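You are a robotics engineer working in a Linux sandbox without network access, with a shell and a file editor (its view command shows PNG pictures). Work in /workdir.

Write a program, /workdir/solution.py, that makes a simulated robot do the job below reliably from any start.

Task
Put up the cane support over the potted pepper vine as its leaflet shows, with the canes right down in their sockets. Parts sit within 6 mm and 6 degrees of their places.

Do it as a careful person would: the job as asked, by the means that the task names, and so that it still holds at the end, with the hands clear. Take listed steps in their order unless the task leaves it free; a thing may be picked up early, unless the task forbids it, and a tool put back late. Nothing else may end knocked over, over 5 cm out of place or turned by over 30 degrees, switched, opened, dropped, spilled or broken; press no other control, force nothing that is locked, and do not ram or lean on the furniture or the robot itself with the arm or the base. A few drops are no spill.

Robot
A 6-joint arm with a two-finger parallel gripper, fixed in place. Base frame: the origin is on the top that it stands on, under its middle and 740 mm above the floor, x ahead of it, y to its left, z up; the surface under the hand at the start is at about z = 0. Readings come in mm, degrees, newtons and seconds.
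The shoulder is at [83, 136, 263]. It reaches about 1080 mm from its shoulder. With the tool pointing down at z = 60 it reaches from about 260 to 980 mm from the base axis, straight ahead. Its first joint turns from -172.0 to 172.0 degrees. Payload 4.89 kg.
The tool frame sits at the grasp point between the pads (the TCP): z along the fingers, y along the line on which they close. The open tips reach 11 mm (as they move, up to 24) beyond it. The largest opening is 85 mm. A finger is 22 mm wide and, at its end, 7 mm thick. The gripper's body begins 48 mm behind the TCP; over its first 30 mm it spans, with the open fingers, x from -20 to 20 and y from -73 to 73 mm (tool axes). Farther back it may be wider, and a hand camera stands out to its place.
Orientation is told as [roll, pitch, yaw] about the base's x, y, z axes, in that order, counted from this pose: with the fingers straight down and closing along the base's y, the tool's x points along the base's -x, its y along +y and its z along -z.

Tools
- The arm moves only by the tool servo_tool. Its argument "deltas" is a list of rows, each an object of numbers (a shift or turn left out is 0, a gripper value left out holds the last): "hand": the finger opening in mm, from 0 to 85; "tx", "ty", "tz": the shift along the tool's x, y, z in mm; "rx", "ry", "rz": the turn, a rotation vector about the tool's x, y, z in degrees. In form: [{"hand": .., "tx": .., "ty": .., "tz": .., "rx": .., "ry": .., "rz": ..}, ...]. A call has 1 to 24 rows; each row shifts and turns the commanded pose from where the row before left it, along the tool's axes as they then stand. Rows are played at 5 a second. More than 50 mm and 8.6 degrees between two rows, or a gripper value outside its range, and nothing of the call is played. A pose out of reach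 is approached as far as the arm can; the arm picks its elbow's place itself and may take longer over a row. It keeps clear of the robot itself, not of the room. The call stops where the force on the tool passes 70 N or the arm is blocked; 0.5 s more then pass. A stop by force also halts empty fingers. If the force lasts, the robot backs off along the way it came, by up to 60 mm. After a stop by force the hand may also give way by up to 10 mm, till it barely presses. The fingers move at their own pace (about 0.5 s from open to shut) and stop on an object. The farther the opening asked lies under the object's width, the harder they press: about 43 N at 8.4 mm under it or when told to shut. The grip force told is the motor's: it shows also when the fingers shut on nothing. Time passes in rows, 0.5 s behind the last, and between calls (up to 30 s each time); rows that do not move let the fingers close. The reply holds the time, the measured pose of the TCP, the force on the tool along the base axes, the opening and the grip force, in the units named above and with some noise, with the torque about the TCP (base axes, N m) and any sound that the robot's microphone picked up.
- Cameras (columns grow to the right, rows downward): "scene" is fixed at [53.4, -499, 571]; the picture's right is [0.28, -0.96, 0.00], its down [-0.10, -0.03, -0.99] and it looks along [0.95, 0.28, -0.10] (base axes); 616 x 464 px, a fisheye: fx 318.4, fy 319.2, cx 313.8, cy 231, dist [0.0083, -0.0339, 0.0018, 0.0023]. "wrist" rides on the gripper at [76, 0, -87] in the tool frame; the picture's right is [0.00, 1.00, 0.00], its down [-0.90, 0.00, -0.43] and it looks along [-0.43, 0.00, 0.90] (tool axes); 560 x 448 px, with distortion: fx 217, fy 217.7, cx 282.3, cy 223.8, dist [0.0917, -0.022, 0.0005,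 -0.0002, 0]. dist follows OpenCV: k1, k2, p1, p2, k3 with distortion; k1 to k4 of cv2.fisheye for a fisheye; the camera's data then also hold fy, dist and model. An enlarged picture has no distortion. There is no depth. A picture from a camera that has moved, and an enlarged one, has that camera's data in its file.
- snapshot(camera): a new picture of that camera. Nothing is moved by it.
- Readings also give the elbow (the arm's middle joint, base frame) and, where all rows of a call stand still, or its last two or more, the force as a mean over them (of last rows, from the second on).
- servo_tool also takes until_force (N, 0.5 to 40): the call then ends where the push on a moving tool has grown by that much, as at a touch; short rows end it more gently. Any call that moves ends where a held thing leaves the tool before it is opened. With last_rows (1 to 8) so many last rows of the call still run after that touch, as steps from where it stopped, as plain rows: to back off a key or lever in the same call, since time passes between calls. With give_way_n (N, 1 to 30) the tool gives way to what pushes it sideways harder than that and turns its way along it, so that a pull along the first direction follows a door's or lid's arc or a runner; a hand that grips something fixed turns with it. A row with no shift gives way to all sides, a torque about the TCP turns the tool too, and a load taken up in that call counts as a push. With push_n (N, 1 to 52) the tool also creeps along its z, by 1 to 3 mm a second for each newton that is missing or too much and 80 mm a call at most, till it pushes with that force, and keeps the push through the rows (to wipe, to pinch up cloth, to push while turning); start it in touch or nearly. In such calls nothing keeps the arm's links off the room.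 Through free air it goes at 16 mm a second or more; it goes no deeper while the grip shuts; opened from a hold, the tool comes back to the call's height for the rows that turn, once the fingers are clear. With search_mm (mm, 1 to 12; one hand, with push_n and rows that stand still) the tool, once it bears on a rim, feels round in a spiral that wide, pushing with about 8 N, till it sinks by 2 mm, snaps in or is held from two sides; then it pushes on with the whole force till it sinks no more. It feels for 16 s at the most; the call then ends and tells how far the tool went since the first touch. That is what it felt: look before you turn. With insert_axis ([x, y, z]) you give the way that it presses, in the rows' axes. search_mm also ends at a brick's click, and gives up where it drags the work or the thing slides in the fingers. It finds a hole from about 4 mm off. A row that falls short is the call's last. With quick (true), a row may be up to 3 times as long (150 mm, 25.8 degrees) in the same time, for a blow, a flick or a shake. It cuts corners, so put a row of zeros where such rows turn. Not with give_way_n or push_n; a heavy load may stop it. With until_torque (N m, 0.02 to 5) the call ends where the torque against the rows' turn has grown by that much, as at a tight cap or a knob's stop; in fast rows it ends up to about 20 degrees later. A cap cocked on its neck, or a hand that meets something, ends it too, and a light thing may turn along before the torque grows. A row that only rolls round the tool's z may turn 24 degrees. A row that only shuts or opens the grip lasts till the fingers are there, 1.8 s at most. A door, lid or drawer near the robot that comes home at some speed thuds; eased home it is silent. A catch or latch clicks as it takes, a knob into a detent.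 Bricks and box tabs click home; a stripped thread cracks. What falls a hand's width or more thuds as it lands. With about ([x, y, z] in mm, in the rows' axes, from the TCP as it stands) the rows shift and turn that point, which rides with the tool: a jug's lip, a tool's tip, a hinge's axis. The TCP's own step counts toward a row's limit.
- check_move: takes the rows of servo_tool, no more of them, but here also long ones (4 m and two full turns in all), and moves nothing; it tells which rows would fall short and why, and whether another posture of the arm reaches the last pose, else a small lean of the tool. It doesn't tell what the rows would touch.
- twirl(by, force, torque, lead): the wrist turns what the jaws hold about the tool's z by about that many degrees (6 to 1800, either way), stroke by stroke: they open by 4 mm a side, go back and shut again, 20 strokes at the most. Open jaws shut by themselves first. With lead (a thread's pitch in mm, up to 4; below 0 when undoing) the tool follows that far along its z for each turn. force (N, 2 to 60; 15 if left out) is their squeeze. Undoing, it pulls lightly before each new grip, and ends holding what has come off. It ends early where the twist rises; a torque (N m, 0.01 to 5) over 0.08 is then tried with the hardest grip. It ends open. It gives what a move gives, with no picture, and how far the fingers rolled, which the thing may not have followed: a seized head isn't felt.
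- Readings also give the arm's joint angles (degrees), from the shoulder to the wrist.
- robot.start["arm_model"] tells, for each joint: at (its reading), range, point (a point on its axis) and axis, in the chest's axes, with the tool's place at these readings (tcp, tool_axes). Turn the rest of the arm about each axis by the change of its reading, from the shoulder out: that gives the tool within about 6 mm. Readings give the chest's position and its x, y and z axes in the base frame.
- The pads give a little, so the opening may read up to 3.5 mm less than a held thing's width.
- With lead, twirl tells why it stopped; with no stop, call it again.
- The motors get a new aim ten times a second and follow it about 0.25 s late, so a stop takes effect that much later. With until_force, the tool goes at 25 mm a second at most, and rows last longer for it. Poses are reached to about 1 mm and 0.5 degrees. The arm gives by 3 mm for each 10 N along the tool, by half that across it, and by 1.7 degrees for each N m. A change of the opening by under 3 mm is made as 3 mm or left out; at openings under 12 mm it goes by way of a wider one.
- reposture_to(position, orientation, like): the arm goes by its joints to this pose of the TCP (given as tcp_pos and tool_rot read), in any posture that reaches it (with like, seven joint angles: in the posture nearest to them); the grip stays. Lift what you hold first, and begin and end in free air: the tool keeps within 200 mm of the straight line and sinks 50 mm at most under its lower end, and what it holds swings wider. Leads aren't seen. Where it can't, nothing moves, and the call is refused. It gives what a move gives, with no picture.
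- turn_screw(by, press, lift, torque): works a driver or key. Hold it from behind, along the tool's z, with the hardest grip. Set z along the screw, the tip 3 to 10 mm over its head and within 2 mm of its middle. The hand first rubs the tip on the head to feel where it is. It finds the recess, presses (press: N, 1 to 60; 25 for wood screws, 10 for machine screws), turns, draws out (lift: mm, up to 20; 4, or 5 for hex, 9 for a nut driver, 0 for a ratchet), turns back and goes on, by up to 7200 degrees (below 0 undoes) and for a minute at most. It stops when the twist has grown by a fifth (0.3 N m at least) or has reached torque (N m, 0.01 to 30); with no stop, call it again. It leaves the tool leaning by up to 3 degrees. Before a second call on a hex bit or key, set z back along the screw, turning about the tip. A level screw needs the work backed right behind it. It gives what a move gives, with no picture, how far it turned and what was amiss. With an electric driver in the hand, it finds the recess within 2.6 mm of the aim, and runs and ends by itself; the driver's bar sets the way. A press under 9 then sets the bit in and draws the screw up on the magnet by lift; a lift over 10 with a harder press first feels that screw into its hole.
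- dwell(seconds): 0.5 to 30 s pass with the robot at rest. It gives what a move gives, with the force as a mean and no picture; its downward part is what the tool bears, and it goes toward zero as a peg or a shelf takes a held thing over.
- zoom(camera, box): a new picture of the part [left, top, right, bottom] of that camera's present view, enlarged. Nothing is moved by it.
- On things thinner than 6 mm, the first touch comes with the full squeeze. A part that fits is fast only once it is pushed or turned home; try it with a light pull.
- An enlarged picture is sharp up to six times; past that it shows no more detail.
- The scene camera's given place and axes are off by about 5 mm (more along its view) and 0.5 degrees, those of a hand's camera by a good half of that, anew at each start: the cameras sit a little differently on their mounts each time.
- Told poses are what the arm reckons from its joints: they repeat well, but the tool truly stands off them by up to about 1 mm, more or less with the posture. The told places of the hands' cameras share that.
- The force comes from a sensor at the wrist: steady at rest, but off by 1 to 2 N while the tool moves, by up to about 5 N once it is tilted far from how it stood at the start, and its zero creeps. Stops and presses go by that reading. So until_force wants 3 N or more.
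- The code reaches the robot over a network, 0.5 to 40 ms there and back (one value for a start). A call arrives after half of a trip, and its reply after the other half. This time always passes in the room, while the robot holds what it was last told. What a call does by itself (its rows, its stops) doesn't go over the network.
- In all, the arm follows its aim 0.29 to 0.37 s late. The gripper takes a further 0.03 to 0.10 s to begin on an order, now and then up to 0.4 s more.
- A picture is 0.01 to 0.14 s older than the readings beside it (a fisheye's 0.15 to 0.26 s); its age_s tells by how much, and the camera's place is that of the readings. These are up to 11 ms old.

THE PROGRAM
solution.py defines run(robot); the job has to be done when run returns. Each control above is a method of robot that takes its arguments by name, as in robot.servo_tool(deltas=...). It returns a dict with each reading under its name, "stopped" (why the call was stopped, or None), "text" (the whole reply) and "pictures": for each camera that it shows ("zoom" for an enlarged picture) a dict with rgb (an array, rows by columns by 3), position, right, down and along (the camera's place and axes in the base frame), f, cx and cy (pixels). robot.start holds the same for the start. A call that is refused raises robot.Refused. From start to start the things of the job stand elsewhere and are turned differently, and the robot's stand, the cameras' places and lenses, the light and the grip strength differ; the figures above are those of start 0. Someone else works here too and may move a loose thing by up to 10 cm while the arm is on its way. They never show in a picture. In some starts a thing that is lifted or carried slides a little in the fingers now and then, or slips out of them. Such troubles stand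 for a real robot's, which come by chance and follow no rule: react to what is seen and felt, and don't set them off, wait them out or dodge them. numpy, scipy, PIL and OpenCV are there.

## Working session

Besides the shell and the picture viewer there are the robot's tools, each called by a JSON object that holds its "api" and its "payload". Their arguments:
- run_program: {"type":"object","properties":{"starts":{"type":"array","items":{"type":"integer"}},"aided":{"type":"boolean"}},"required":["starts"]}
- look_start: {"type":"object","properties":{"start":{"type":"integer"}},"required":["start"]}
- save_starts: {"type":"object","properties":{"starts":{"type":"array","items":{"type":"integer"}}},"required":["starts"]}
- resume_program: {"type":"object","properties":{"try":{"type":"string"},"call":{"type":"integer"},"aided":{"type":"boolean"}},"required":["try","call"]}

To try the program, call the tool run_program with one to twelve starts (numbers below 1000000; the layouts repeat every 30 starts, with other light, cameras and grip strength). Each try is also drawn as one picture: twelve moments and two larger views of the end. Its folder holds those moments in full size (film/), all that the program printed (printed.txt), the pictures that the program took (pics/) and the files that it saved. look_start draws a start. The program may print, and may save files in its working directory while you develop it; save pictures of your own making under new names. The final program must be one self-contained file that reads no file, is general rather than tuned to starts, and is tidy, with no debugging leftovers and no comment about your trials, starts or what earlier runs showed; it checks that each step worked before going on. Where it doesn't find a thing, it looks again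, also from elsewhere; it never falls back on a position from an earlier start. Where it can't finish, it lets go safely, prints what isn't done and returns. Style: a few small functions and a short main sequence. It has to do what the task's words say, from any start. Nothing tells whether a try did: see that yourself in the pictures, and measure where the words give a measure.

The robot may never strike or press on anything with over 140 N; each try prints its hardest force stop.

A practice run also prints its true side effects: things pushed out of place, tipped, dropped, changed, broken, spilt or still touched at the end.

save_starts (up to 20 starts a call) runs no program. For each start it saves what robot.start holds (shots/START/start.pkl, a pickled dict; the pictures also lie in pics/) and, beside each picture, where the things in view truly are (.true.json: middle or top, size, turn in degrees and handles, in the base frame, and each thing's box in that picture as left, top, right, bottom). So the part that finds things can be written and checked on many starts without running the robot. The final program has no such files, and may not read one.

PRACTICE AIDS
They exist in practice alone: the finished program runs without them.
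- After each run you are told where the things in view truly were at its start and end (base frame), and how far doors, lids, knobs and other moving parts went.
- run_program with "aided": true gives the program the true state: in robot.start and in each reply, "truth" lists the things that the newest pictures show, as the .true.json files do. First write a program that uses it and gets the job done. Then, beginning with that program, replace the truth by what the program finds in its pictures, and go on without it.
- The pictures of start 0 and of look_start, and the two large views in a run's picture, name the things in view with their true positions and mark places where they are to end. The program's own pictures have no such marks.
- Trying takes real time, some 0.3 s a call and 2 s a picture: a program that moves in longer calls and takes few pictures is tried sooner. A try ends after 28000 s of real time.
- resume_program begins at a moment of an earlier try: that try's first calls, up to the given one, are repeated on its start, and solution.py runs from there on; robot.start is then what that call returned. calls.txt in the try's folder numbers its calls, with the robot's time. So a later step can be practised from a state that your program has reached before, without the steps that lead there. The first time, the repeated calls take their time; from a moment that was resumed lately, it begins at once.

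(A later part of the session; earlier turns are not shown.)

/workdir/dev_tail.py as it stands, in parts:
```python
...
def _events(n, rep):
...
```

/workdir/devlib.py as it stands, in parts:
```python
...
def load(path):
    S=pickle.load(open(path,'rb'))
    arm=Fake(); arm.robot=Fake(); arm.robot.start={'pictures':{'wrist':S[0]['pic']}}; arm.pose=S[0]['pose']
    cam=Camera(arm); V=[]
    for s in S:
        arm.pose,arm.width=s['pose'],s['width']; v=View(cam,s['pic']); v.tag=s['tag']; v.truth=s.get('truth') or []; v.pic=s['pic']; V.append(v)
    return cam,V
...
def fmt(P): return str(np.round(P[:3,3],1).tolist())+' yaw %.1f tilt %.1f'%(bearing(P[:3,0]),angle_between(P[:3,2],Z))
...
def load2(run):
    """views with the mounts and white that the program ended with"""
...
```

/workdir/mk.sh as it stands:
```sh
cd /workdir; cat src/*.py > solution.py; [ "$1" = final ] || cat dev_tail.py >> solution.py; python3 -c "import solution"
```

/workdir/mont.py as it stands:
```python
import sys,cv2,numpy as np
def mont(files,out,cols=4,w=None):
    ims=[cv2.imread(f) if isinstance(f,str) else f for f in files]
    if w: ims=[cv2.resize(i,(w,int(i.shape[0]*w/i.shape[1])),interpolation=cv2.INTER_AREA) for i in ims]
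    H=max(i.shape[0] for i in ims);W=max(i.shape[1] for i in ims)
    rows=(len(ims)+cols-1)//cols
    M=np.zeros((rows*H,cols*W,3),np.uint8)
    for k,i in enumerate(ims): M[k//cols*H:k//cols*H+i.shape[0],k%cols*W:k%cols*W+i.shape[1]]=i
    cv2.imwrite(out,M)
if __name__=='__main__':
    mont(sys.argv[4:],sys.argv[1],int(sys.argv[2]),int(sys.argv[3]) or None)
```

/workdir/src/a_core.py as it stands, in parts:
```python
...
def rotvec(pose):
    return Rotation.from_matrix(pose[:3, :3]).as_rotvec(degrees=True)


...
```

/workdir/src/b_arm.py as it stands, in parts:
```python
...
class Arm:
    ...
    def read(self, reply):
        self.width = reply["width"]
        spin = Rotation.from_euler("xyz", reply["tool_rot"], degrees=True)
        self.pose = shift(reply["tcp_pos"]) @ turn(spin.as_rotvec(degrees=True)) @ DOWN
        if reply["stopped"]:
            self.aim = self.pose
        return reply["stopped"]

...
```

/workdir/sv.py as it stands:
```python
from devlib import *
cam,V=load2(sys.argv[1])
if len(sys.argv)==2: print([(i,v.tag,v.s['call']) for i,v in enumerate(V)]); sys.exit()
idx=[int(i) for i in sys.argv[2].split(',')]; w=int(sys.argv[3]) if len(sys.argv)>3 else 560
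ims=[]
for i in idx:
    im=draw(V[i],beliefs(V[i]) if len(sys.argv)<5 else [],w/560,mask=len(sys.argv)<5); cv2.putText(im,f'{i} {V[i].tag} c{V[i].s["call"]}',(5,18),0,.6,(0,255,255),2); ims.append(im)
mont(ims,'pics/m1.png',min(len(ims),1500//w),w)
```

{"api": "run_program", "payload": {"starts": [150,151,152,153,154,155,156,157,158,159], "aided": true}}

```text
start 150: the program ran to its end; ended at 3 s after 3 calls; force stops 0; side effects: none; picture: runs/025_start150/film.png
truly, at the start (base frame, mm): pepper vine pot middle [468.0, -354.0, 84.0], turned -180.0 degrees; bamboo cane middle [741.0, -224.0, 120.0], turned -171.0 degrees; bamboo cane middle [751.0, -288.0, 120.0], turned -171.0 degrees; bamboo cane middle [762.0, -352.0, 120.0], turned -171.0 degrees; large rattan hoop middle [288.0, -385.0, 16.0], turned -151.0 degrees; small rattan hoop middle [643.0, -416.0, 16.0], turned 174.0 degrees; clay cane cap middle [572.0, -207.0, 17.0], turned -38.0 degrees; large hoop rest middle [288.0, -385.0, 6.0], turned -151.0 degrees; pepper vine support leaflet middle [214.0, -583.0, 133.0], turned 180.0 degrees; small hoop rest middle [643.0, -416.0, 6.0], turned 174.0 degrees
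truly, at the end (base frame, mm): pepper vine pot middle [468.0, -354.0, 84.0], turned -180.0 degrees; bamboo cane middle [741.0, -224.0, 120.0], turned -171.0 degrees; bamboo cane middle [751.0, -288.0, 120.0], turned -171.0 degrees; bamboo cane middle [762.0, -352.0, 120.0], turned -171.0 degrees; large rattan hoop middle [288.0, -385.0, 16.0], turned -151.0 degrees; small rattan hoop middle [643.0, -416.0, 16.0], turned 174.0 degrees; clay cane cap middle [572.0, -207.0, 17.0], turned -38.0 degrees
, 230))
                 ~~~~~~~~~~~~~~~~^^^^^^^^^^^^^^
  File "solution.py", line 353, in look
    return View(self, robot.snapshot(camera="wrist")["pictures"]["wrist"])
                      ~~~~~~~~~~~~~~^^^^^^^^^^^^^^^^
  File "solution.py", line 783, in g
    if 'truth' in rep: s.truth = rep['truth']; _events(s.n, rep)
                                               ~~~~~~~^^^^^^^^^^
  File "solution.py", line 752, in _events
    _L.append((n, rep['t'], rep['tcp_pos'], rep['tool_rot'], rep['width'], rep['ft_force'], truth, held and held.kind.name))
                  ~~~^^^^^
KeyError: 't'

SCORE 0 ['bamboo cane r302 z120 t0', 'bamboo cane r291 z120 t0', 'bamboo cane r294 z120 t0', 'large rattan hoop r183 z16 t0', 'small rattan hoop r186 z16 t0', 'clay cane cap r180 z17 t0']

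start 151: the program ran to its end; ended at 3 s after 3 calls; force stops 0; side effects: none; picture: runs/025_start151/film.png
truly, at the start (base frame, mm): pepper vine pot middle [329.0, -287.0, 84.0], turned -179.0 degrees; bamboo cane middle [609.0, -123.0, 120.0], turned 178.0 degrees; bamboo cane middle [607.0, -188.0, 120.0], turned 178.0 degrees; bamboo cane middle [604.0, -253.0, 120.0], turned 178.0 degrees; large rattan hoop middle [148.0, -274.0, 16.0], turned -151.0 degrees; small rattan hoop middle [354.0, -478.0, 16.0], turned 151.0 degrees; clay cane cap middle [378.0, -74.0, 17.0], turned -138.0 degrees; cane holder middle [607.0, -188.0, 23.0], turned 178.0 degrees
truly, at the end (base frame, mm): pepper vine pot middle [329.0, -287.0, 84.0], turned -179.0 degrees; bamboo cane middle [609.0, -123.0, 120.0], turned 178.0 degrees; bamboo cane middle [607.0, -188.0, 120.0], turned 178.0 degrees; bamboo cane middle [604.0, -253.0, 120.0], turned 178.0 degrees; large rattan hoop middle [148.0, -274.0, 16.0], turned -151.0 degrees; small rattan hoop middle [354.0, -478.0, 16.0], turned 151.0 degrees; clay cane cap middle [378.0, -74.0, 17.0], turned -138.0 degrees
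, 230))
                 ~~~~~~~~~~~~~~~~^^^^^^^^^^^^^^
  File "solution.py", line 353, in look
    return View(self, robot.snapshot(camera="wrist")["pictures"]["wrist"])
                      ~~~~~~~~~~~~~~^^^^^^^^^^^^^^^^
  File "solution.py", line 783, in g
    if 'truth' in rep: s.truth = rep['truth']; _events(s.n, rep)
                                               ~~~~~~~^^^^^^^^^^
  File "solution.py", line 752, in _events
    _L.append((n, rep['t'], rep['tcp_pos'], rep['tool_rot'], rep['width'], rep['ft_force'], truth, held and held.kind.name))
                  ~~~^^^^^
KeyError: 't'

SCORE 0 ['bamboo cane r324 z120 t0', 'bamboo cane r295 z120 t0', 'bamboo cane r277 z120 t0', 'large rattan hoop r181 z16 t0', 'small rattan hoop r193 z16 t0', 'clay cane cap r219 z17 t0']

start 152: the program ran to its end; ended at 3 s after 3 calls; force stops 0; side effects: none; picture: runs/025_start152/film.png
truly, at the start (base frame, mm): pepper vine pot middle [419.0, -311.0, 84.0], turned 174.0 degrees; bamboo cane middle [631.0, -119.0, 120.0], turned -132.0 degrees; bamboo cane middle [679.0, -163.0, 120.0], turned -132.0 degrees; bamboo cane middle [727.0, -207.0, 120.0], turned -132.0 degrees; large rattan hoop middle [215.0, -312.0, 16.0], turned 165.0 degrees; small rattan hoop middle [496.0, -478.0, 16.0], turned -155.0 degrees; clay cane cap middle [514.0, -129.0, 17.0], turned 73.0 degrees; pepper vine support leaflet middle [153.0, -528.0, 133.0], turned 179.0 degrees; large hoop rest middle [215.0, -312.0, 6.0], turned 165.0 degrees
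truly, at the end (base frame, mm): pepper vine pot middle [419.0, -311.0, 84.0], turned 174.0 degrees; bamboo cane middle [631.0, -119.0, 120.0], turned -132.0 degrees; bamboo cane middle [679.0, -163.0, 120.0], turned -132.0 degrees; bamboo cane middle [727.0, -207.0, 120.0], turned -132.0 degrees; large rattan hoop middle [215.0, -312.0, 16.0], turned 165.0 degrees; small rattan hoop middle [496.0, -478.0, 16.0], turned -155.0 degrees; clay cane cap middle [514.0, -129.0, 17.0], turned 73.0 degrees; pepper vine support leaflet middle [153.0, -528.0, 133.0], turned 179.0 degrees
, 230))
                 ~~~~~~~~~~~~~~~~^^^^^^^^^^^^^^
  File "solution.py", line 353, in look
    return View(self, robot.snapshot(camera="wrist")["pictures"]["wrist"])
                      ~~~~~~~~~~~~~~^^^^^^^^^^^^^^^^
  File "solution.py", line 783, in g
    if 'truth' in rep: s.truth = rep['truth']; _events(s.n, rep)
                                               ~~~~~~~^^^^^^^^^^
  File "solution.py", line 752, in _events
    _L.append((n, rep['t'], rep['tcp_pos'], rep['tool_rot'], rep['width'], rep['ft_force'], truth, held and held.kind.name))
                  ~~~^^^^^
KeyError: 't'

SCORE 0 ['bamboo cane r286 z120 t0', 'bamboo cane r299 z120 t0', 'bamboo cane r325 z120 t0', 'large rattan hoop r204 z16 t0', 'small rattan hoop r184 z16 t0', 'clay cane cap r205 z17 t0']

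start 153: the program ran to its end; ended at 3 s after 3 calls; force stops 0; side effects: none; picture: runs/025_start153/film.png
truly, at the start (base frame, mm): pepper vine pot middle [417.0, -353.0, 84.0], turned -178.0 degrees; bamboo cane middle [716.0, -322.0, 120.0], turned -174.0 degrees; bamboo cane middle [723.0, -387.0, 120.0], turned -174.0 degrees; bamboo cane middle [730.0, -452.0, 120.0], turned -174.0 degrees; large rattan hoop middle [220.0, -395.0, 16.0], turned -176.0 degrees; small rattan hoop middle [574.0, -462.0, 16.0], turned 168.0 degrees; clay cane cap middle [611.0, -262.0, 17.0], turned 6.0 degrees; pepper vine support leaflet middle [144.0, -573.0, 133.0], turned 179.0 degrees; large hoop rest middle [220.0, -395.0, 6.0], turned -176.0 degrees
truly, at the end (base frame, mm): pepper vine pot middle [417.0, -353.0, 84.0], turned -178.0 degrees; bamboo cane middle [716.0, -322.0, 120.0], turned -174.0 degrees; bamboo cane middle [723.0, -387.0, 120.0], turned -174.0 degrees; bamboo cane middle [730.0, -452.0, 120.0], turned -174.0 degrees; large rattan hoop middle [220.0, -395.0, 16.0], turned -176.0 degrees; small rattan hoop middle [574.0, -462.0, 16.0], turned 168.0 degrees; clay cane cap middle [611.0, -262.0, 17.0], turned 6.0 degrees; pepper vine support leaflet middle [144.0, -573.0, 133.0], turned 179.0 degrees
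, 230))
                 ~~~~~~~~~~~~~~~~^^^^^^^^^^^^^^
  File "solution.py", line 353, in look
    return View(self, robot.snapshot(camera="wrist")["pictures"]["wrist"])
                      ~~~~~~~~~~~~~~^^^^^^^^^^^^^^^^
  File "solution.py", line 783, in g
    if 'truth' in rep: s.truth = rep['truth']; _events(s.n, rep)
                                               ~~~~~~~^^^^^^^^^^
  File "solution.py", line 752, in _events
    _L.append((n, rep['t'], rep['tcp_pos'], rep['tool_rot'], rep['width'], rep['ft_force'], truth, held and held.kind.name))
                  ~~~^^^^^
KeyError: 't'

SCORE 0 ['bamboo cane r301 z120 t0', 'bamboo cane r308 z120 t0', 'bamboo cane r328 z120 t0', 'large rattan hoop r201 z16 t0', 'small rattan hoop r191 z16 t0', 'clay cane cap r214 z17 t0']

start 154: the program ran to its end; ended at 3 s after 3 calls; force stops 0; side effects: none; picture: runs/025_start154/film.png
truly, at the start (base frame, mm): pepper vine pot middle [464.0, -341.0, 84.0], turned -178.0 degrees; bamboo cane middle [759.0, -245.0, 120.0], turned 173.0 degrees; bamboo cane middle [751.0, -310.0, 120.0], turned 173.0 degrees; bamboo cane middle [743.0, -374.0, 120.0], turned 173.0 degrees; large rattan hoop middle [282.0, -319.0, 16.0], turned -177.0 degrees; small rattan hoop middle [579.0, -515.0, 16.0], turned -157.0 degrees; clay cane cap middle [570.0, -118.0, 17.0], turned 168.0 degrees; large hoop rest middle [282.0, -319.0, 6.0], turned -177.0 degrees; small hoop rest middle [579.0, -515.0, 6.0], turned -157.0 degrees; cane holder middle [751.0, -310.0, 23.0], turned 173.0 degrees
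truly, at the end (base frame, mm): pepper vine pot middle [464.0, -341.0, 84.0], turned -178.0 degrees; bamboo cane middle [759.0, -245.0, 120.0], turned 173.0 degrees; bamboo cane middle [751.0, -310.0, 120.0], turned 173.0 degrees; bamboo cane middle [743.0, -374.0, 120.0], turned 173.0 degrees; large rattan hoop middle [282.0, -319.0, 16.0], turned -177.0 degrees; small rattan hoop middle [579.0, -515.0, 16.0], turned -157.0 degrees; clay cane cap middle [570.0, -118.0, 17.0], turned 168.0 degrees
, 230))
                 ~~~~~~~~~~~~~~~~^^^^^^^^^^^^^^
  File "solution.py", line 353, in look
    return View(self, robot.snapshot(camera="wrist")["pictures"]["wrist"])
                      ~~~~~~~~~~~~~~^^^^^^^^^^^^^^^^
  File "solution.py", line 783, in g
    if 'truth' in rep: s.truth = rep['truth']; _events(s.n, rep)
                                               ~~~~~~~^^^^^^^^^^
  File "solution.py", line 752, in _events
    _L.append((n, rep['t'], rep['tcp_pos'], rep['tool_rot'], rep['width'], rep['ft_force'], truth, held and held.kind.name))
                  ~~~^^^^^
KeyError: 't'

SCORE 0 ['bamboo cane r310 z120 t0', 'bamboo cane r289 z120 t0', 'bamboo cane r281 z120 t0', 'large rattan hoop r183 z16 t0', 'small rattan hoop r209 z16 t0', 'clay cane cap r247 z17 t0']

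start 155: the program ran to its end; ended at 3 s after 3 calls; force stops 0; side effects: none; picture: runs/025_start155/film.png
truly, at the start (base frame, mm): pepper vine pot middle [461.0, -251.0, 84.0], turned 177.0 degrees; bamboo cane middle [728.0, -228.0, 120.0], turned -155.0 degrees; bamboo cane middle [755.0, -287.0, 120.0], turned -155.0 degrees; bamboo cane middle [783.0, -346.0, 120.0], turned -155.0 degrees; large rattan hoop middle [264.0, -286.0, 16.0], turned 178.0 degrees; small rattan hoop middle [615.0, -377.0, 16.0], turned -179.0 degrees; clay cane cap middle [626.0, -175.0, 17.0], turned -150.0 degrees; large hoop rest middle [264.0, -286.0, 6.0], turned 178.0 degrees; pepper vine support leaflet middle [219.0, -526.0, 133.0], turned 177.0 degrees; small hoop rest middle [615.0, -377.0, 6.0], turned -179.0 degrees
truly, at the end (base frame, mm): pepper vine pot middle [461.0, -251.0, 84.0], turned 177.0 degrees; bamboo cane middle [728.0, -228.0, 120.0], turned -155.0 degrees; bamboo cane middle [755.0, -287.0, 120.0], turned -155.0 degrees; bamboo cane middle [783.0, -346.0, 120.0], turned -155.0 degrees; large rattan hoop middle [264.0, -286.0, 16.0], turned 178.0 degrees; small rattan hoop middle [615.0, -377.0, 16.0], turned -179.0 degrees; clay cane cap middle [626.0, -175.0, 17.0], turned -150.0 degrees; pepper vine support leaflet middle [219.0, -526.0, 133.0], turned 177.0 degrees
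, 230))
                 ~~~~~~~~~~~~~~~~^^^^^^^^^^^^^^
  File "solution.py", line 353, in look
    return View(self, robot.snapshot(camera="wrist")["pictures"]["wrist"])
                      ~~~~~~~~~~~~~~^^^^^^^^^^^^^^^^
  File "solution.py", line 783, in g
    if 'truth' in rep: s.truth = rep['truth']; _events(s.n, rep)
                                               ~~~~~~~^^^^^^^^^^
  File "solution.py", line 752, in _events
    _L.append((n, rep['t'], rep['tcp_pos'], rep['tool_rot'], rep['width'], rep['ft_force'], truth, held and held.kind.name))
                  ~~~^^^^^
KeyError: 't'

SCORE 0 ['bamboo cane r268 z120 t0', 'bamboo cane r296 z120 t0', 'bamboo cane r336 z120 t0', 'large rattan hoop r200 z16 t0', 'small rattan hoop r199 z16 t0', 'clay cane cap r182 z17 t0']

start 156: the program ran to its end; ended at 3 s after 3 calls; force stops 0; side effects: none; picture: runs/025_start156/film.png
truly, at the start (base frame, mm): pepper vine pot middle [507.0, -165.0, 84.0], turned -49.0 degrees; bamboo cane middle [246.0, 21.0, 120.0], turned -63.0 degrees; bamboo cane middle [304.0, 50.0, 120.0], turned -63.0 degrees; bamboo cane middle [362.0, 80.0, 120.0], turned -63.0 degrees; large rattan hoop middle [628.0, -357.0, 16.0], turned -77.0 degrees; small rattan hoop middle [598.0, 20.0, 16.0], turned -76.0 degrees; clay cane cap middle [300.0, -241.0, 17.0], turned 162.0 degrees; cane holder middle [304.0, 50.0, 23.0], turned -63.0 degrees; small hoop rest middle [598.0, 20.0, 6.0], turned -76.0 degrees
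truly, at the end (base frame, mm): pepper vine pot middle [507.0, -165.0, 84.0], turned -49.0 degrees; bamboo cane middle [246.0, 21.0, 120.0], turned -63.0 degrees; bamboo cane middle [304.0, 50.0, 120.0], turned -63.0 degrees; bamboo cane middle [362.0, 80.0, 120.0], turned -63.0 degrees; large rattan hoop middle [628.0, -357.0, 16.0], turned -77.0 degrees; small rattan hoop middle [598.0, 20.0, 16.0], turned -76.0 degrees; clay cane cap middle [300.0, -241.0, 17.0], turned 162.0 degrees
, 230))
                 ~~~~~~~~~~~~~~~~^^^^^^^^^^^^^^
  File "solution.py", line 353, in look
    return View(self, robot.snapshot(camera="wrist")["pictures"]["wrist"])
                      ~~~~~~~~~~~~~~^^^^^^^^^^^^^^^^
  File "solution.py", line 783, in g
    if 'truth' in rep: s.truth = rep['truth']; _events(s.n, rep)
                                               ~~~~~~~^^^^^^^^^^
  File "solution.py", line 752, in _events
    _L.append((n, rep['t'], rep['tcp_pos'], rep['tool_rot'], rep['width'], rep['ft_force'], truth, held and held.kind.name))
                  ~~~^^^^^
KeyError: 't'

SCORE 0 ['bamboo cane r320 z120 t0', 'bamboo cane r296 z120 t0', 'bamboo cane r285 z120 t0', 'large rattan hoop r227 z16 t0', 'small rattan hoop r206 z16 t0', 'clay cane cap r221 z17 t0']

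start 157: the program ran to its end; ended at 3 s after 3 calls; force stops 0; side effects: none; picture: runs/025_start157/film.png
truly, at the start (base frame, mm): pepper vine pot middle [591.0, -101.0, 84.0], turned -49.0 degrees; bamboo cane middle [322.0, -35.0, 120.0], turned -30.0 degrees; bamboo cane middle [354.0, 21.0, 120.0], turned -30.0 degrees; bamboo cane middle [387.0, 77.0, 120.0], turned -30.0 degrees; large rattan hoop middle [688.0, -298.0, 16.0], turned -43.0 degrees; small rattan hoop middle [544.0, 81.0, 16.0], turned -63.0 degrees; clay cane cap middle [432.0, -185.0, 17.0], turned -55.0 degrees; cane holder middle [354.0, 21.0, 23.0], turned -30.0 degrees; small hoop rest middle [544.0, 81.0, 6.0], turned -63.0 degrees; large hoop rest middle [688.0, -298.0, 6.0], turned -43.0 degrees
truly, at the end (base frame, mm): pepper vine pot middle [591.0, -101.0, 84.0], turned -49.0 degrees; bamboo cane middle [322.0, -35.0, 120.0], turned -30.0 degrees; bamboo cane middle [354.0, 21.0, 120.0], turned -30.0 degrees; bamboo cane middle [387.0, 77.0, 120.0], turned -30.0 degrees; large rattan hoop middle [688.0, -298.0, 16.0], turned -43.0 degrees; small rattan hoop middle [544.0, 81.0, 16.0], turned -63.0 degrees; clay cane cap middle [432.0, -185.0, 17.0], turned -55.0 degrees
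, 230))
                 ~~~~~~~~~~~~~~~~^^^^^^^^^^^^^^
  File "solution.py", line 353, in look
    return View(self, robot.snapshot(camera="wrist")["pictures"]["wrist"])
                      ~~~~~~~~~~~~~~^^^^^^^^^^^^^^^^
  File "solution.py", line 783, in g
    if 'truth' in rep: s.truth = rep['truth']; _events(s.n, rep)
                                               ~~~~~~~^^^^^^^^^^
  File "solution.py", line 752, in _events
    _L.append((n, rep['t'], rep['tcp_pos'], rep['tool_rot'], rep['width'], rep['ft_force'], truth, held and held.kind.name))
                  ~~~^^^^^
KeyError: 't'

SCORE 0 ['bamboo cane r277 z120 t0', 'bamboo cane r267 z120 t0', 'bamboo cane r271 z120 t0', 'large rattan hoop r220 z16 t0', 'small rattan hoop r188 z16 t0', 'clay cane cap r180 z17 t0']

start 158: the program ran to its end; ended at 3 s after 3 calls; force stops 0; side effects: none; picture: runs/025_start158/film.png
truly, at the start (base frame, mm): pepper vine pot middle [371.0, -359.0, 84.0], turned -174.0 degrees; bamboo cane middle [670.0, -383.0, 120.0], turned 173.0 degrees; bamboo cane middle [662.0, -448.0, 120.0], turned 173.0 degrees; bamboo cane middle [654.0, -512.0, 120.0], turned 173.0 degrees; large rattan hoop middle [154.0, -296.0, 16.0], turned 173.0 degrees; small rattan hoop middle [550.0, -486.0, 16.0], turned -165.0 degrees; clay cane cap middle [392.0, -198.0, 17.0], turned 29.0 degrees; small hoop rest middle [550.0, -486.0, 6.0], turned -165.0 degrees; large hoop rest middle [154.0, -296.0, 6.0], turned 173.0 degrees; cane holder middle [663.0, -448.0, 23.0], turned 173.0 degrees
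truly, at the end (base frame, mm): pepper vine pot middle [371.0, -359.0, 84.0], turned -174.0 degrees; bamboo cane middle [670.0, -383.0, 120.0], turned 173.0 degrees; bamboo cane middle [662.0, -448.0, 120.0], turned 173.0 degrees; bamboo cane middle [654.0, -512.0, 120.0], turned 173.0 degrees; large rattan hoop middle [154.0, -296.0, 16.0], turned 173.0 degrees; small rattan hoop middle [550.0, -486.0, 16.0], turned -165.0 degrees; clay cane cap middle [392.0, -198.0, 17.0], turned 29.0 degrees
, 230))
                 ~~~~~~~~~~~~~~~~^^^^^^^^^^^^^^
  File "solution.py", line 353, in look
    return View(self, robot.snapshot(camera="wrist")["pictures"]["wrist"])
                      ~~~~~~~~~~~~~~^^^^^^^^^^^^^^^^
  File "solution.py", line 783, in g
    if 'truth' in rep: s.truth = rep['truth']; _events(s.n, rep)
                                               ~~~~~~~^^^^^^^^^^
  File "solution.py", line 752, in _events
    _L.append((n, rep['t'], rep['tcp_pos'], rep['tool_rot'], rep['width'], rep['ft_force'], truth, held and held.kind.name))
                  ~~~^^^^^
KeyError: 't'

SCORE 0 ['bamboo cane r300 z120 t0', 'bamboo cane r304 z120 t0', 'bamboo cane r322 z120 t0', 'large rattan hoop r226 z16 t0', 'small rattan hoop r219 z16 t0', 'clay cane cap r162 z17 t0']

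start 159: the program ran to its end; ended at 3 s after 3 calls; force stops 0; side effects: none; picture: runs/025_start159/film.png
truly, at the start (base frame, mm): pepper vine pot middle [310.0, -483.0, 84.0], turned -100.0 degrees; bamboo cane middle [363.0, -193.0, 120.0], turned -86.0 degrees; bamboo cane middle [427.0, -188.0, 120.0], turned -86.0 degrees; bamboo cane middle [492.0, -184.0, 120.0], turned -86.0 degrees; large rattan hoop middle [340.0, -688.0, 16.0], turned -86.0 degrees; small rattan hoop middle [351.0, -301.0, 16.0], turned -108.0 degrees; clay cane cap middle [561.0, -439.0, 17.0], turned 52.0 degrees; small hoop rest middle [351.0, -301.0, 6.0], turned -108.0 degrees; cane holder middle [427.0, -188.0, 23.0], turned -86.0 degrees
truly, at the end (base frame, mm): pepper vine pot middle [310.0, -483.0, 84.0], turned -100.0 degrees; bamboo cane middle [363.0, -193.0, 120.0], turned -86.0 degrees; bamboo cane middle [427.0, -188.0, 120.0], turned -86.0 degrees; bamboo cane middle [492.0, -184.0, 120.0], turned -86.0 degrees; large rattan hoop middle [340.0, -688.0, 16.0], turned -86.0 degrees; small rattan hoop middle [351.0, -301.0, 16.0], turned -108.0 degrees; clay cane cap middle [561.0, -439.0, 17.0], turned 52.0 degrees; small hoop rest middle [351.0, -301.0, 6.0], turned -108.0 degrees; cane holder middle [427.0, -188.0, 23.0], turned -86.0 degrees
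, 230))
                 ~~~~~~~~~~~~~~~~^^^^^^^^^^^^^^
  File "solution.py", line 353, in look
    return View(self, robot.snapshot(camera="wrist")["pictures"]["wrist"])
                      ~~~~~~~~~~~~~~^^^^^^^^^^^^^^^^
  File "solution.py", line 783, in g
    if 'truth' in rep: s.truth = rep['truth']; _events(s.n, rep)
                                               ~~~~~~~^^^^^^^^^^
  File "solution.py", line 752, in _events
    _L.append((n, rep['t'], rep['tcp_pos'], rep['tool_rot'], rep['width'], rep['ft_force'], truth, held and held.kind.name))
                  ~~~^^^^^
KeyError: 't'

SCORE 0 ['bamboo cane r295 z120 t0', 'bamboo cane r317 z120 t0', 'bamboo cane r350 z120 t0', 'large rattan hoop r207 z16 t0', 'small rattan hoop r187 z16 t0', 'clay cane cap r255 z17 t0']
```

```bash
cd /workdir && rm -rf runs/025* && python3 - <<'E'
s=open('dev_tail.py').read()
s=s.replace("if 'truth' in rep: s.truth = rep['truth']; _events(s.n, rep)","if 'truth' in rep: s.truth = rep['truth']\n            if 'truth' in rep and 't' in rep: _events(s.n, rep)")
open('dev_tail.py','w').write(s)
E
sh mk.sh
```

```text
(no output)
```

{"api": "run_program", "payload": {"starts": [150], "aided": true}}

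```text
start 150: the program ran to its end; ended at 273 s after 186 calls; force stops 0; side effects: none; picture: runs/026_start150/film.png
truly, at the start (base frame, mm): pepper vine pot middle [468.0, -354.0, 84.0], turned -180.0 degrees; bamboo cane middle [741.0, -224.0, 120.0], turned -171.0 degrees; bamboo cane middle [751.0, -288.0, 120.0], turned -171.0 degrees; bamboo cane middle [762.0, -352.0, 120.0], turned -171.0 degrees; large rattan hoop middle [288.0, -385.0, 16.0], turned -151.0 degrees; small rattan hoop middle [643.0, -416.0, 16.0], turned 174.0 degrees; clay cane cap middle [572.0, -207.0, 17.0], turned -38.0 degrees; large hoop rest middle [288.0, -385.0, 6.0], turned -151.0 degrees; pepper vine support leaflet middle [214.0, -583.0, 133.0], turned 180.0 degrees; small hoop rest middle [643.0, -416.0, 6.0], turned 174.0 degrees
truly, at the end (base frame, mm): pepper vine pot middle [468.0, -354.0, 84.0], turned -180.0 degrees; bamboo cane middle [468.0, -391.0, 142.0], turned -127.0 degrees; bamboo cane middle [500.0, -336.0, 142.0], turned 14.0 degrees; bamboo cane middle [436.0, -335.0, 142.0], turned -48.0 degrees; large rattan hoop middle [467.0, -353.0, 130.0], turned -150.0 degrees; small rattan hoop middle [467.0, -353.0, 188.0], turned 137.0 degrees; clay cane cap middle [468.0, -354.0, 244.0], turned -58.0 degrees; large hoop rest middle [288.0, -385.0, 6.0], turned -151.0 degrees; small hoop rest middle [643.0, -416.0, 6.0], turned 174.0 degrees; pepper vine support leaflet middle [214.0, -583.0, 133.0], turned 180.0 degrees; cane holder middle [752.0, -288.0, 23.0], turned -171.0 degrees
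  [33] INHAND cane [  0.  -0. 105.] -> [ -3.   1. 105.] z 170.0 tilt 0 w 8.8
  [62] INHAND cane [  0.  -0. 105.] -> [ -3.   0. 105.] z 170.0 tilt 0 w 8.8
  [95] INHAND cane [  1.   1. 110.] -> [ -2.  -0. 105.] z 290.0 tilt 12 w 8.8
  [102] INHAND cane [ -2.  -0. 105.] -> [ -1.   2. 105.] z 142.0 tilt 13 w 16.8
  [147] INHAND small hoop [  0. -30.  35.] -> [  0. -25.  40.] z 319.0 tilt 12 w 8.5
  [155] INHAND small hoop [  0. -25.  40.] -> [  1. -22.  38.] z 188.0 tilt 4 w 18.5
SCORE 5 ['small rattan hoop r1 z188 t4']
```

{"api": "run_program", "payload": {"starts": [151,156,159,174,176,179], "aided": true}}

```text
start 151: the program ran to its end; ended at 187 s after 124 calls; force stops 0; side effects: none; picture: runs/027_start151/film.png
truly, at the start (base frame, mm): pepper vine pot middle [329.0, -287.0, 84.0], turned -179.0 degrees; bamboo cane middle [609.0, -123.0, 120.0], turned 178.0 degrees; bamboo cane middle [607.0, -188.0, 120.0], turned 178.0 degrees; bamboo cane middle [604.0, -253.0, 120.0], turned 178.0 degrees; large rattan hoop middle [148.0, -274.0, 16.0], turned -151.0 degrees; small rattan hoop middle [354.0, -478.0, 16.0], turned 151.0 degrees; clay cane cap middle [378.0, -74.0, 17.0], turned -138.0 degrees; cane holder middle [607.0, -188.0, 23.0], turned 178.0 degrees
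truly, at the end (base frame, mm): pepper vine pot middle [329.0, -287.0, 84.0], turned -179.0 degrees; bamboo cane middle [330.0, -325.0, 142.0], turned -144.0 degrees; bamboo cane middle [297.0, -268.0, 142.0], turned -137.0 degrees; bamboo cane middle [361.0, -267.0, 142.0], turned 12.0 degrees; large rattan hoop middle [148.0, -274.0, 16.0], turned -151.0 degrees; small rattan hoop middle [354.0, -478.0, 16.0], turned 151.0 degrees; clay cane cap middle [378.0, -74.0, 17.0], turned -138.0 degrees; large hoop rest middle [148.0, -274.0, 6.0], turned -151.0 degrees; pepper vine support leaflet middle [50.0, -530.0, 133.0], turned 177.0 degrees; small hoop rest middle [354.0, -478.0, 6.0], turned 151.0 degrees
  [37] INHAND cane [  0.  -0. 105.] -> [ -3.  -1. 105.] z 170.0 tilt 0 w 8.8
  [66] INHAND cane [  0.   0. 105.] -> [ -3.   0. 105.] z 170.0 tilt 0 w 8.8
  [94] INHAND cane [  0.   0. 105.] -> [ -3.  -0. 105.] z 170.0 tilt 0 w 8.8
  [110] INHAND cane [ -3.  -0. 105.] -> [ -1.  -1. 113.] z 142.0 tilt 12 w 17.6
  [124] TROUBLE the fingers met something at the large hoop
SCORE 3 ['large rattan hoop r181 z16 t0', 'small rattan hoop r193 z16 t0', 'clay cane cap r219 z17 t0']

start 156: the program ran to its end; ended at 277 s after 191 calls; force stops 0; side effects: pv hoop small is still touched; picture: runs/027_start156/film.png
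truly, at the start (base frame, mm): pepper vine pot middle [507.0, -165.0, 84.0], turned -49.0 degrees; bamboo cane middle [246.0, 21.0, 120.0], turned -63.0 degrees; bamboo cane middle [304.0, 50.0, 120.0], turned -63.0 degrees; bamboo cane middle [362.0, 80.0, 120.0], turned -63.0 degrees; large rattan hoop middle [628.0, -357.0, 16.0], turned -77.0 degrees; small rattan hoop middle [598.0, 20.0, 16.0], turned -76.0 degrees; clay cane cap middle [300.0, -241.0, 17.0], turned 162.0 degrees; cane holder middle [304.0, 50.0, 23.0], turned -63.0 degrees; small hoop rest middle [598.0, 20.0, 6.0], turned -76.0 degrees
truly, at the end (base frame, mm): pepper vine pot middle [428.0, -194.0, 84.0], turned -49.0 degrees; bamboo cane middle [435.0, -230.0, 142.0], turned -52.0 degrees; bamboo cane middle [456.0, -170.0, 142.0], turned 113.0 degrees; bamboo cane middle [394.0, -183.0, 142.0], turned 12.0 degrees; large rattan hoop middle [428.0, -194.0, 130.0], turned -142.0 degrees; small rattan hoop middle [435.0, -202.0, 223.0], turned -99.0 degrees; clay cane cap middle [300.0, -241.0, 17.0], turned 162.0 degrees; cane holder middle [304.0, 50.0, 23.0], turned -63.0 degrees; small hoop rest middle [598.0, 20.0, 6.0], turned -76.0 degrees; large hoop rest middle [628.0, -357.0, 6.0], turned -77.0 degrees
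  [13] EVENT pepper vine pot [ 507. -165.   84.] -> [ 458. -183.   84.] yaw -49.0 -48.0 tilt 0
  [14] EVENT pepper vine pot [ 458. -183.   84.] -> [ 428. -194.   84.] yaw -48.0 -49.0 tilt 0
the pictures of the pot don't agree
  [59] INHAND cane [ -5.  -0. 111.] -> [  1.  -0. 105.] z 293.0 tilt 15 w 8.8
  [88] INHAND cane [  0.  -0. 105.] -> [ -3.  -1. 104.] z 170.0 tilt 0 w 8.8
  [121] INHAND cane [ -3.  -0. 107.] -> [  1.   1. 105.] z 288.0 tilt 14 w 8.8
  [133] INHAND cane [  1.   1. 105.] -> [ -2.  -1. 106.] z 142.0 tilt 12 w 17.6
  [178] INHAND small hoop [  0. -30.  35.] -> [  0. -24.  40.] z 319.0 tilt 13 w 8.4
  [191] TROUBLE the small hoop stopped 39 mm short
SCORE 4 ['small rattan hoop r11 z223 t1', 'clay cane cap r136 z17 t0']

start 159: the program ran to its end; ended at 278 s after 191 calls; force stops 0; side effects: none; picture: runs/027_start159/film.png
truly, at the start (base frame, mm): pepper vine pot middle [310.0, -483.0, 84.0], turned -100.0 degrees; bamboo cane middle [363.0, -193.0, 120.0], turned -86.0 degrees; bamboo cane middle [427.0, -188.0, 120.0], turned -86.0 degrees; bamboo cane middle [492.0, -184.0, 120.0], turned -86.0 degrees; large rattan hoop middle [340.0, -688.0, 16.0], turned -86.0 degrees; small rattan hoop middle [351.0, -301.0, 16.0], turned -108.0 degrees; clay cane cap middle [561.0, -439.0, 17.0], turned 52.0 degrees; small hoop rest middle [351.0, -301.0, 6.0], turned -108.0 degrees; cane holder middle [427.0, -188.0, 23.0], turned -86.0 degrees
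truly, at the end (base frame, mm): pepper vine pot middle [310.0, -483.0, 84.0], turned -100.0 degrees; bamboo cane middle [297.0, -448.0, 142.0], turned -174.0 degrees; bamboo cane middle [286.0, -511.0, 142.0], turned 33.0 degrees; bamboo cane middle [346.0, -489.0, 142.0], turned 1.0 degrees; large rattan hoop middle [309.0, -482.0, 130.0], turned -22.0 degrees; small rattan hoop middle [309.0, -484.0, 188.0], turned -91.0 degrees; clay cane cap middle [310.0, -483.0, 244.0], turned 27.0 degrees; small hoop rest middle [348.0, -302.0, 6.0], turned -110.0 degrees; large hoop rest middle [342.0, -686.0, 6.0], turned -87.0 degrees; cane holder middle [428.0, -188.0, 23.0], turned -86.0 degrees; pepper vine support leaflet middle [580.0, -741.0, 133.0], turned -87.0 degrees
  [61] INHAND cane [  0.  -0. 105.] -> [  8.  -0. 105.] z 171.0 tilt 0 w 8.8
  [78] INHAND cane [  8.  -0. 105.] -> [  3.  -1. 106.] z 142.0 tilt 13 w 17.6
  [95] INHAND cane [  0.  -0. 105.] -> [ -3.   0. 105.] z 170.0 tilt 0 w 8.8
  [107] INHAND cane [ -3.   0. 105.] -> [ -5.  -0. 104.] z 142.0 tilt 13 w 17.6
  [159] INHAND small hoop [  2. -29.  33.] -> [  1. -26.  38.] z 187.0 tilt 8 w 8.8
SCORE 5 ['small rattan hoop r1 z188 t7']

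start 174: the program ran to its end; ended at 195 s after 134 calls; force stops 0; side effects: none; picture: runs/027_start174/film.png
truly, at the start (base frame, mm): pepper vine pot middle [337.0, -482.0, 84.0], turned -100.0 degrees; bamboo cane middle [289.0, -224.0, 120.0], turned -90.0 degrees; bamboo cane middle [354.0, -224.0, 120.0], turned -90.0 degrees; bamboo cane middle [419.0, -224.0, 120.0], turned -90.0 degrees; large rattan hoop middle [354.0, -690.0, 16.0], turned -117.0 degrees; small rattan hoop middle [387.0, -310.0, 16.0], turned -90.0 degrees; clay cane cap middle [504.0, -423.0, 17.0], turned 16.0 degrees; small hoop rest middle [387.0, -310.0, 6.0], turned -90.0 degrees; cane holder middle [354.0, -223.0, 23.0], turned -90.0 degrees
truly, at the end (base frame, mm): pepper vine pot middle [337.0, -482.0, 84.0], turned -100.0 degrees; bamboo cane middle [313.0, -510.0, 142.0], turned 31.0 degrees; bamboo cane middle [325.0, -447.0, 142.0], turned -179.0 degrees; bamboo cane middle [373.0, -488.0, 142.0], turned 25.0 degrees; large rattan hoop middle [337.0, -482.0, 130.0], turned -47.0 degrees; small rattan hoop middle [387.0, -310.0, 16.0], turned -90.0 degrees; clay cane cap middle [504.0, -423.0, 17.0], turned 16.0 degrees; large hoop rest middle [354.0, -690.0, 6.0], turned -117.0 degrees; pepper vine support leaflet middle [580.0, -734.0, 133.0], turned -89.0 degrees; small hoop rest middle [387.0, -310.0, 6.0], turned -90.0 degrees
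  [44] INHAND cane [ -1.  -0. 107.] -> [ -3.  -2. 105.] z 142.0 tilt 13 w 17.7
  [66] INHAND cane [ -1.   0. 107.] -> [  1.   0. 105.] z 289.0 tilt 13 w 8.8
  [91] INHAND cane [  0.   0. 105.] -> [ -3.   0. 104.] z 402.0 tilt 6 w 8.8
  [102] INHAND cane [ -3.   0. 104.] -> [ -3.  -2. 107.] z 142.0 tilt 12 w 17.7
  [134] TROUBLE there is no room for the hand
SCORE 4 ['small rattan hoop r179 z16 t0', 'clay cane cap r177 z17 t0']

start 176: the program ran to its end; ended at 273 s after 186 calls; force stops 0; side effects: none; picture: runs/027_start176/film.png
truly, at the start (base frame, mm): pepper vine pot middle [416.0, -360.0, 84.0], turned 178.0 degrees; bamboo cane middle [677.0, -318.0, 120.0], turned -150.0 degrees; bamboo cane middle [710.0, -374.0, 120.0], turned -150.0 degrees; bamboo cane middle [742.0, -430.0, 120.0], turned -150.0 degrees; large rattan hoop middle [235.0, -269.0, 16.0], turned 164.0 degrees; small rattan hoop middle [460.0, -545.0, 16.0], turned 156.0 degrees; clay cane cap middle [610.0, -212.0, 17.0], turned 159.0 degrees
truly, at the end (base frame, mm): pepper vine pot middle [416.0, -360.0, 84.0], turned 178.0 degrees; bamboo cane middle [448.0, -343.0, 142.0], turned 11.0 degrees; bamboo cane middle [384.0, -341.0, 142.0], turned -49.0 degrees; bamboo cane middle [415.0, -397.0, 142.0], turned -100.0 degrees; large rattan hoop middle [416.0, -361.0, 131.0], turned 111.0 degrees; small rattan hoop middle [415.0, -361.0, 190.0], turned 132.0 degrees; clay cane cap middle [416.0, -361.0, 244.0], turned 131.0 degrees; small hoop rest middle [460.0, -545.0, 6.0], turned 156.0 degrees; large hoop rest middle [235.0, -269.0, 6.0], turned 164.0 degrees; cane holder middle [710.0, -374.0, 23.0], turned -150.0 degrees; pepper vine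 support leaflet middle [126.0, -573.0, 133.0], turned 179.0 degrees
  [33] INHAND cane [  0.  -0. 105.] -> [ -3.   0. 105.] z 170.0 tilt 0 w 8.8
  [67] INHAND cane [ -1.   0. 109.] -> [ -0.   1. 106.] z 288.0 tilt 13 w 8.8
  [91] INHAND cane [  0.   0. 105.] -> [ -4.   0. 106.] z 169.0 tilt 0 w 8.8
  [102] INHAND cane [ -4.   0. 106.] -> [ -4.   1. 111.] z 142.0 tilt 13 w 17.6
SCORE 6 []

start 179: the program ran to its end; ended at 276 s after 186 calls; force stops 0; side effects: none; picture: runs/027_start179/film.png
truly, at the start (base frame, mm): pepper vine pot middle [469.0, -266.0, 84.0], turned 175.0 degrees; bamboo cane middle [762.0, -188.0, 120.0], turned -150.0 degrees; bamboo cane middle [795.0, -244.0, 120.0], turned -150.0 degrees; bamboo cane middle [827.0, -300.0, 120.0], turned -150.0 degrees; large rattan hoop middle [266.0, -316.0, 16.0], turned -149.0 degrees; small rattan hoop middle [554.0, -440.0, 16.0], turned 178.0 degrees; clay cane cap middle [585.0, -55.0, 17.0], turned 48.0 degrees; large hoop rest middle [266.0, -316.0, 6.0], turned -149.0 degrees; small hoop rest middle [554.0, -440.0, 6.0], turned 178.0 degrees; pepper vine support leaflet middle [228.0, -530.0, 133.0], turned -177.0 degrees
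truly, at the end (base frame, mm): pepper vine pot middle [469.0, -266.0, 84.0], turned 175.0 degrees; bamboo cane middle [502.0, -251.0, 142.0], turned 10.0 degrees; bamboo cane middle [439.0, -244.0, 142.0], turned -55.0 degrees; bamboo cane middle [466.0, -303.0, 142.0], turned -88.0 degrees; large rattan hoop middle [469.0, -266.0, 130.0], turned -155.0 degrees; small rattan hoop middle [468.0, -266.0, 188.0], turned 139.0 degrees; clay cane cap middle [469.0, -266.0, 244.0], turned 18.0 degrees; small hoop rest middle [554.0, -440.0, 6.0], turned 178.0 degrees; large hoop rest middle [266.0, -316.0, 6.0], turned -149.0 degrees; pepper vine support leaflet middle [228.0, -530.0, 133.0], turned -177.0 degrees
  [33] INHAND cane [  0.  -0. 105.] -> [ -4.  -1. 105.] z 170.0 tilt 0 w 8.8
  [45] INHAND cane [ -4.  -1. 105.] -> [ -2.  -0. 113.] z 142.0 tilt 12 w 16.8
  [74] INHAND cane [ -1.   0. 106.] -> [ -3.  -0. 105.] z 142.0 tilt 12 w 16.8
  [91] INHAND cane [  0.   0. 105.] -> [ -3.   0. 105.] z 170.0 tilt 0 w 8.8
  [147] INHAND small hoop [  0. -30.  35.] -> [ -0. -24.  38.] z 319.0 tilt 12 w 8.3
  [155] INHAND small hoop [ -0. -24.  38.] -> [  2. -22.  38.] z 188.0 tilt 4 w 18.4
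SCORE 5 ['small rattan hoop r1 z188 t4']
```

```bash
cd /workdir && cat > lg.py <<'E'
import pickle,glob,sys,numpy as np
from scipy.spatial.transform import Rotation as R
L=pickle.load(open(glob.glob(f'runs/{sys.argv[1]}*')[0]+'/log.pkl','rb'))
name=sys.argv[2]; a,b=int(sys.argv[3]),int(sys.argv[4])
D=np.diag([-1,1,-1])
for n,t,p,r,w,f,tr,h in L:
    if a<=n<=b:
        M=R.from_euler('xyz',r,degrees=True).as_matrix()@D
        c=[x for x in tr if name in x['name'] and 'rest' not in x['name'] and 'holder' not in x['name']]
        c=sorted(c,key=lambda x:np.linalg.norm(np.array(x['centre'])-p))[:1]
        print(n,t,np.round(p).astype(int),'lean %.0f'%np.degrees(np.arccos(-M[2,2])),'w',w,'F',np.round(f,1),[(np.round((np.array(x['centre'])-p)@M,1).tolist(),x['centre'][2],x['tilt']) for x in c])
E
python3 lg.py 027_start156 'small' 172 191; echo; python3 lg.py 027_start176 small 141 156; echo;  python3 lg.py 027_start151 large 114 124; python3 sv.py 027_start156 | tail -c 300;  python3 sv.py 027_start151 | tail -c 200
```

```text
173 255.2 [560  71  64] lean 31 w 22.0 F [0.2 1.2 0.4] [([1.4, -30.0, 73.5], 16.0, 0)]
174 257.5 [572  54  30] lean 31 w 22.0 F [0.3 1.3 0. ] [([0.9, -29.6, 34.0], 16.0, 0)]
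175 258.6 [572  54  30] lean 31 w 9.2 F [0.5 1.7 0.5] [([-0.5, -29.4, 34.0], 16.0, 1)]
176 259.6 [572  54  30] lean 31 w 9.2 F [0.3 1.4 0.5] [([-0.5, -29.4, 34.0], 16.0, 1)]
177 261.1 [572  54  80] lean 31 w 9.2 F [ 0.6  1.3 -0.3] [([-0.5, -29.5, 33.6], 66.0, 1)]
178 265.3 [ 419 -150  341] lean 31 w 8.4 F [0.9 1.1 0.4] [([0.0, -24.4, 40.2], 319.0, 13)]
179 266.3 [ 419 -150  341] lean 31 w 8.4 F [0.8 1.1 0.4] [([0.2, -24.5, 40.1], 319.0, 13)]
181 267.5 [ 419 -155  291] lean 43 w 8.4 F [1.4 1.  0.4] [([-0.6, -24.2, 40.2], 278.0, 2)]
182 268.5 [ 419 -155  291] lean 43 w 8.4 F [1.2 1.1 0.6] [([-0.6, -23.9, 40.0], 278.0, 2)]
184 269.5 [ 422 -157  287] lean 45 w 8.4 F [0.9 1.  0.1] [([0.8, -24.7, 40.1], 276.0, 1)]
185 270.5 [ 422 -157  287] lean 45 w 8.4 F [1.  1.1 0.2] [([0.9, -24.7, 40.2], 276.0, 1)]
187 271.4 [ 423 -158  285] lean 46 w 8.4 F [1.  1.9 0.4] [([0.0, -24.3, 40.6], 274.0, 2)]
188 272.5 [ 423 -158  285] lean 46 w 8.4 F [0.9 1.7 0.5] [([0.1, -24.2, 40.6], 274.0, 2)]
190 273.6 [ 424 -159  285] lean 46 w 8.4 F [1.2 1.5 0.1] [([0.8, -23.8, 40.3], 274.0, 2)]
191 277.3 [ 424 -158  234] lean 46 w 8.4 F [-0.9  2.  -0.6] [([1.2, -23.5, 40.9], 223.0, 1)]

142 214.8 [ 523 -553   64] lean 31 w 22.0 F [ 0.3  0.4 -0.1] [([0.2, -29.5, 73.9], 16.0, 0)]
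143 217.2 [ 502 -551   30] lean 31 w 22.0 F [0.4 0.2 0.1] [([0.1, -29.5, 34.2], 16.0, 0)]
144 218.2 [ 503 -551   30] lean 31 w 9.2 F [0.6 0.3 0.4] [([1.2, -28.8, 33.9], 16.0, 2)]
145 219.3 [ 503 -551   30] lean 31 w 9.2 F [0.7 0.2 0.6] [([1.2, -28.8, 33.9], 16.0, 2)]
146 220.7 [ 502 -550   80] lean 31 w 9.2 F [ 0.5  0.6 -0.8] [([0.4, -29.9, 33.5], 67.0, 2)]
147 224.4 [ 454 -381  339] lean 31 w 9.2 F [ 0.3  0.  -0.1] [([0.9, -29.4, 34.1], 325.0, 2)]
148 225.4 [ 454 -381  339] lean 31 w 9.2 F [ 0.3  0.1 -0.2] [([1.0, -29.5, 34.0], 325.0, 2)]
150 226.3 [ 452 -383  296] lean 30 w 9.2 F [0.6 0.2 0.4] [([0.7, -29.3, 33.8], 281.0, 1)]
151 227.4 [ 452 -383  295] lean 30 w 9.2 F [0.5 0.1 0.4] [([1.0, -30.2, 33.9], 281.0, 1)]
153 228.5 [ 452 -383  295] lean 30 w 9.2 F [0.6 0.  0.4] [([1.0, -29.8, 34.7], 280.0, 0)]
154 233.7 [ 452 -383  206] lean 30 w 9.2 F [0.8 0.9 0.6] [([0.3, -29.4, 34.3], 191.0, 0)]
155 234.8 [ 452 -383  206] lean 30 w 17.6 F [ 0.5  0.1 -0.3] [([1.2, -29.3, 35.0], 190.0, 2)]
156 236.2 [ 473 -395  248] lean 30 w 17.6 F [ 0.2  0.6 -0.9] [([1.2, -29.5, 84.0], 190.0, 2)]

114 174.4 [ 330 -286  342] lean 13 w 84.8 F [-0.1  0.6 -0.4] [([-6.7, 200.4, 315.0], 16.0, 0)]
116 179.3 [ 134 -327  328] lean 16 w 85.2 F [-0.2 -1.4 -0.9] [([36.3, -26.9, 313.5], 16.0, 0)]
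117 180.6 [ 134 -327  328] lean 16 w 22.0 F [-0.4 -1.6 -0.9] [([36.3, -26.4, 313.6], 16.0, 0)]
118 181.6 [ 134 -327  328] lean 16 w 22.0 F [-0.7 -1.7 -1.1] [([36.3, -26.4, 313.6], 16.0, 0)]
120 182.6 [ 134 -327  328] lean 16 w 22.0 F [-0.5 -1.3 -1. ] [([36.3, -26.4, 313.6], 16.0, 0)]
121 183.6 [ 134 -327  328] lean 16 w 22.0 F [-0.5 -1.4 -1.2] [([36.3, -26.3, 313.5], 16.0, 0)]
123 184.6 [ 134 -327  328] lean 16 w 22.0 F [-0.4 -1.3 -1.1] [([36.3, -26.4, 313.6], 16.0, 0)]
124 187.1 [ 142 -319  290] lean 16 w 22.0 F [-0.8 -0.7  0.7] [([36.9, -27.6, 274.0], 16.0, 0)]
3), (33, 'place', 125), (34, 'place', 128), (35, 'place', 130), (36, 'place', 138), (37, 'pick', 142), (38, 'pick', 145), (39, 'place', 153), (40, 'place', 156), (41, 'place', 165), (42, 'pick', 169), (43, 'pick', 172), (44, 'place', 180), (45, 'place', 183), (46, 'place', 186), (47, 'place', 189)]
, 82), (21, 'pick', 86), (22, 'pick', 89), (23, 'place', 97), (24, 'place', 100), (25, 'place', 102), (26, 'place', 105), (27, 'place', 107), (28, 'place', 115), (29, 'pick', 119), (30, 'pick', 122)]
```

```bash
cd /workdir && sed -n 114,126p runs/027_start151/calls.txt | cut -c1-400; python3 sv.py 027_start156 43,44,47 500; python3 - <<'E'
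from devlib import *
np.set_printoptions(precision=1,suppress=True)
cam,V=load2('027_start156')
for v in V[43:]:
    print(v.s['held'] and (v.s['held'][1][:3,3], rotvec(v.s['held'][1])), fmt(v.s['things'][0][1]))
E
```

```text
114 174.4 s dwell
115 174.4 s snapshot
116 179.3 s servo_tool
117 180.6 s servo_tool
118 181.6 s dwell
119 181.6 s snapshot
120 182.6 s servo_tool
121 183.6 s dwell
122 183.6 s snapshot
123 184.6 s servo_tool
124 187.1 s servo_tool
None [427.8, -193.9, 0.0] yaw 41.0 tilt 0.0
(array([  0. , -29.6,  34.8]), array([  52.9, -155.8,   43.2])) [427.8, -193.9, 0.0] yaw 41.0 tilt 0.0
(array([  2. , -23.3,  34.5]), array([  50.1, -145.8,   56.1])) [428.2, -194.2, 0.0] yaw 40.9 tilt 0.0
(array([  3.5, -22.4,  30.8]), array([  50. , -144.1,   58.1])) [428.5, -194.0, 0.0] yaw 40.8 tilt 0.0
(array([  4.5, -21.9,  28. ]), array([  50. , -143.2,   59.4])) [428.7, -193.5, 0.0] yaw 40.9 tilt 0.0
```

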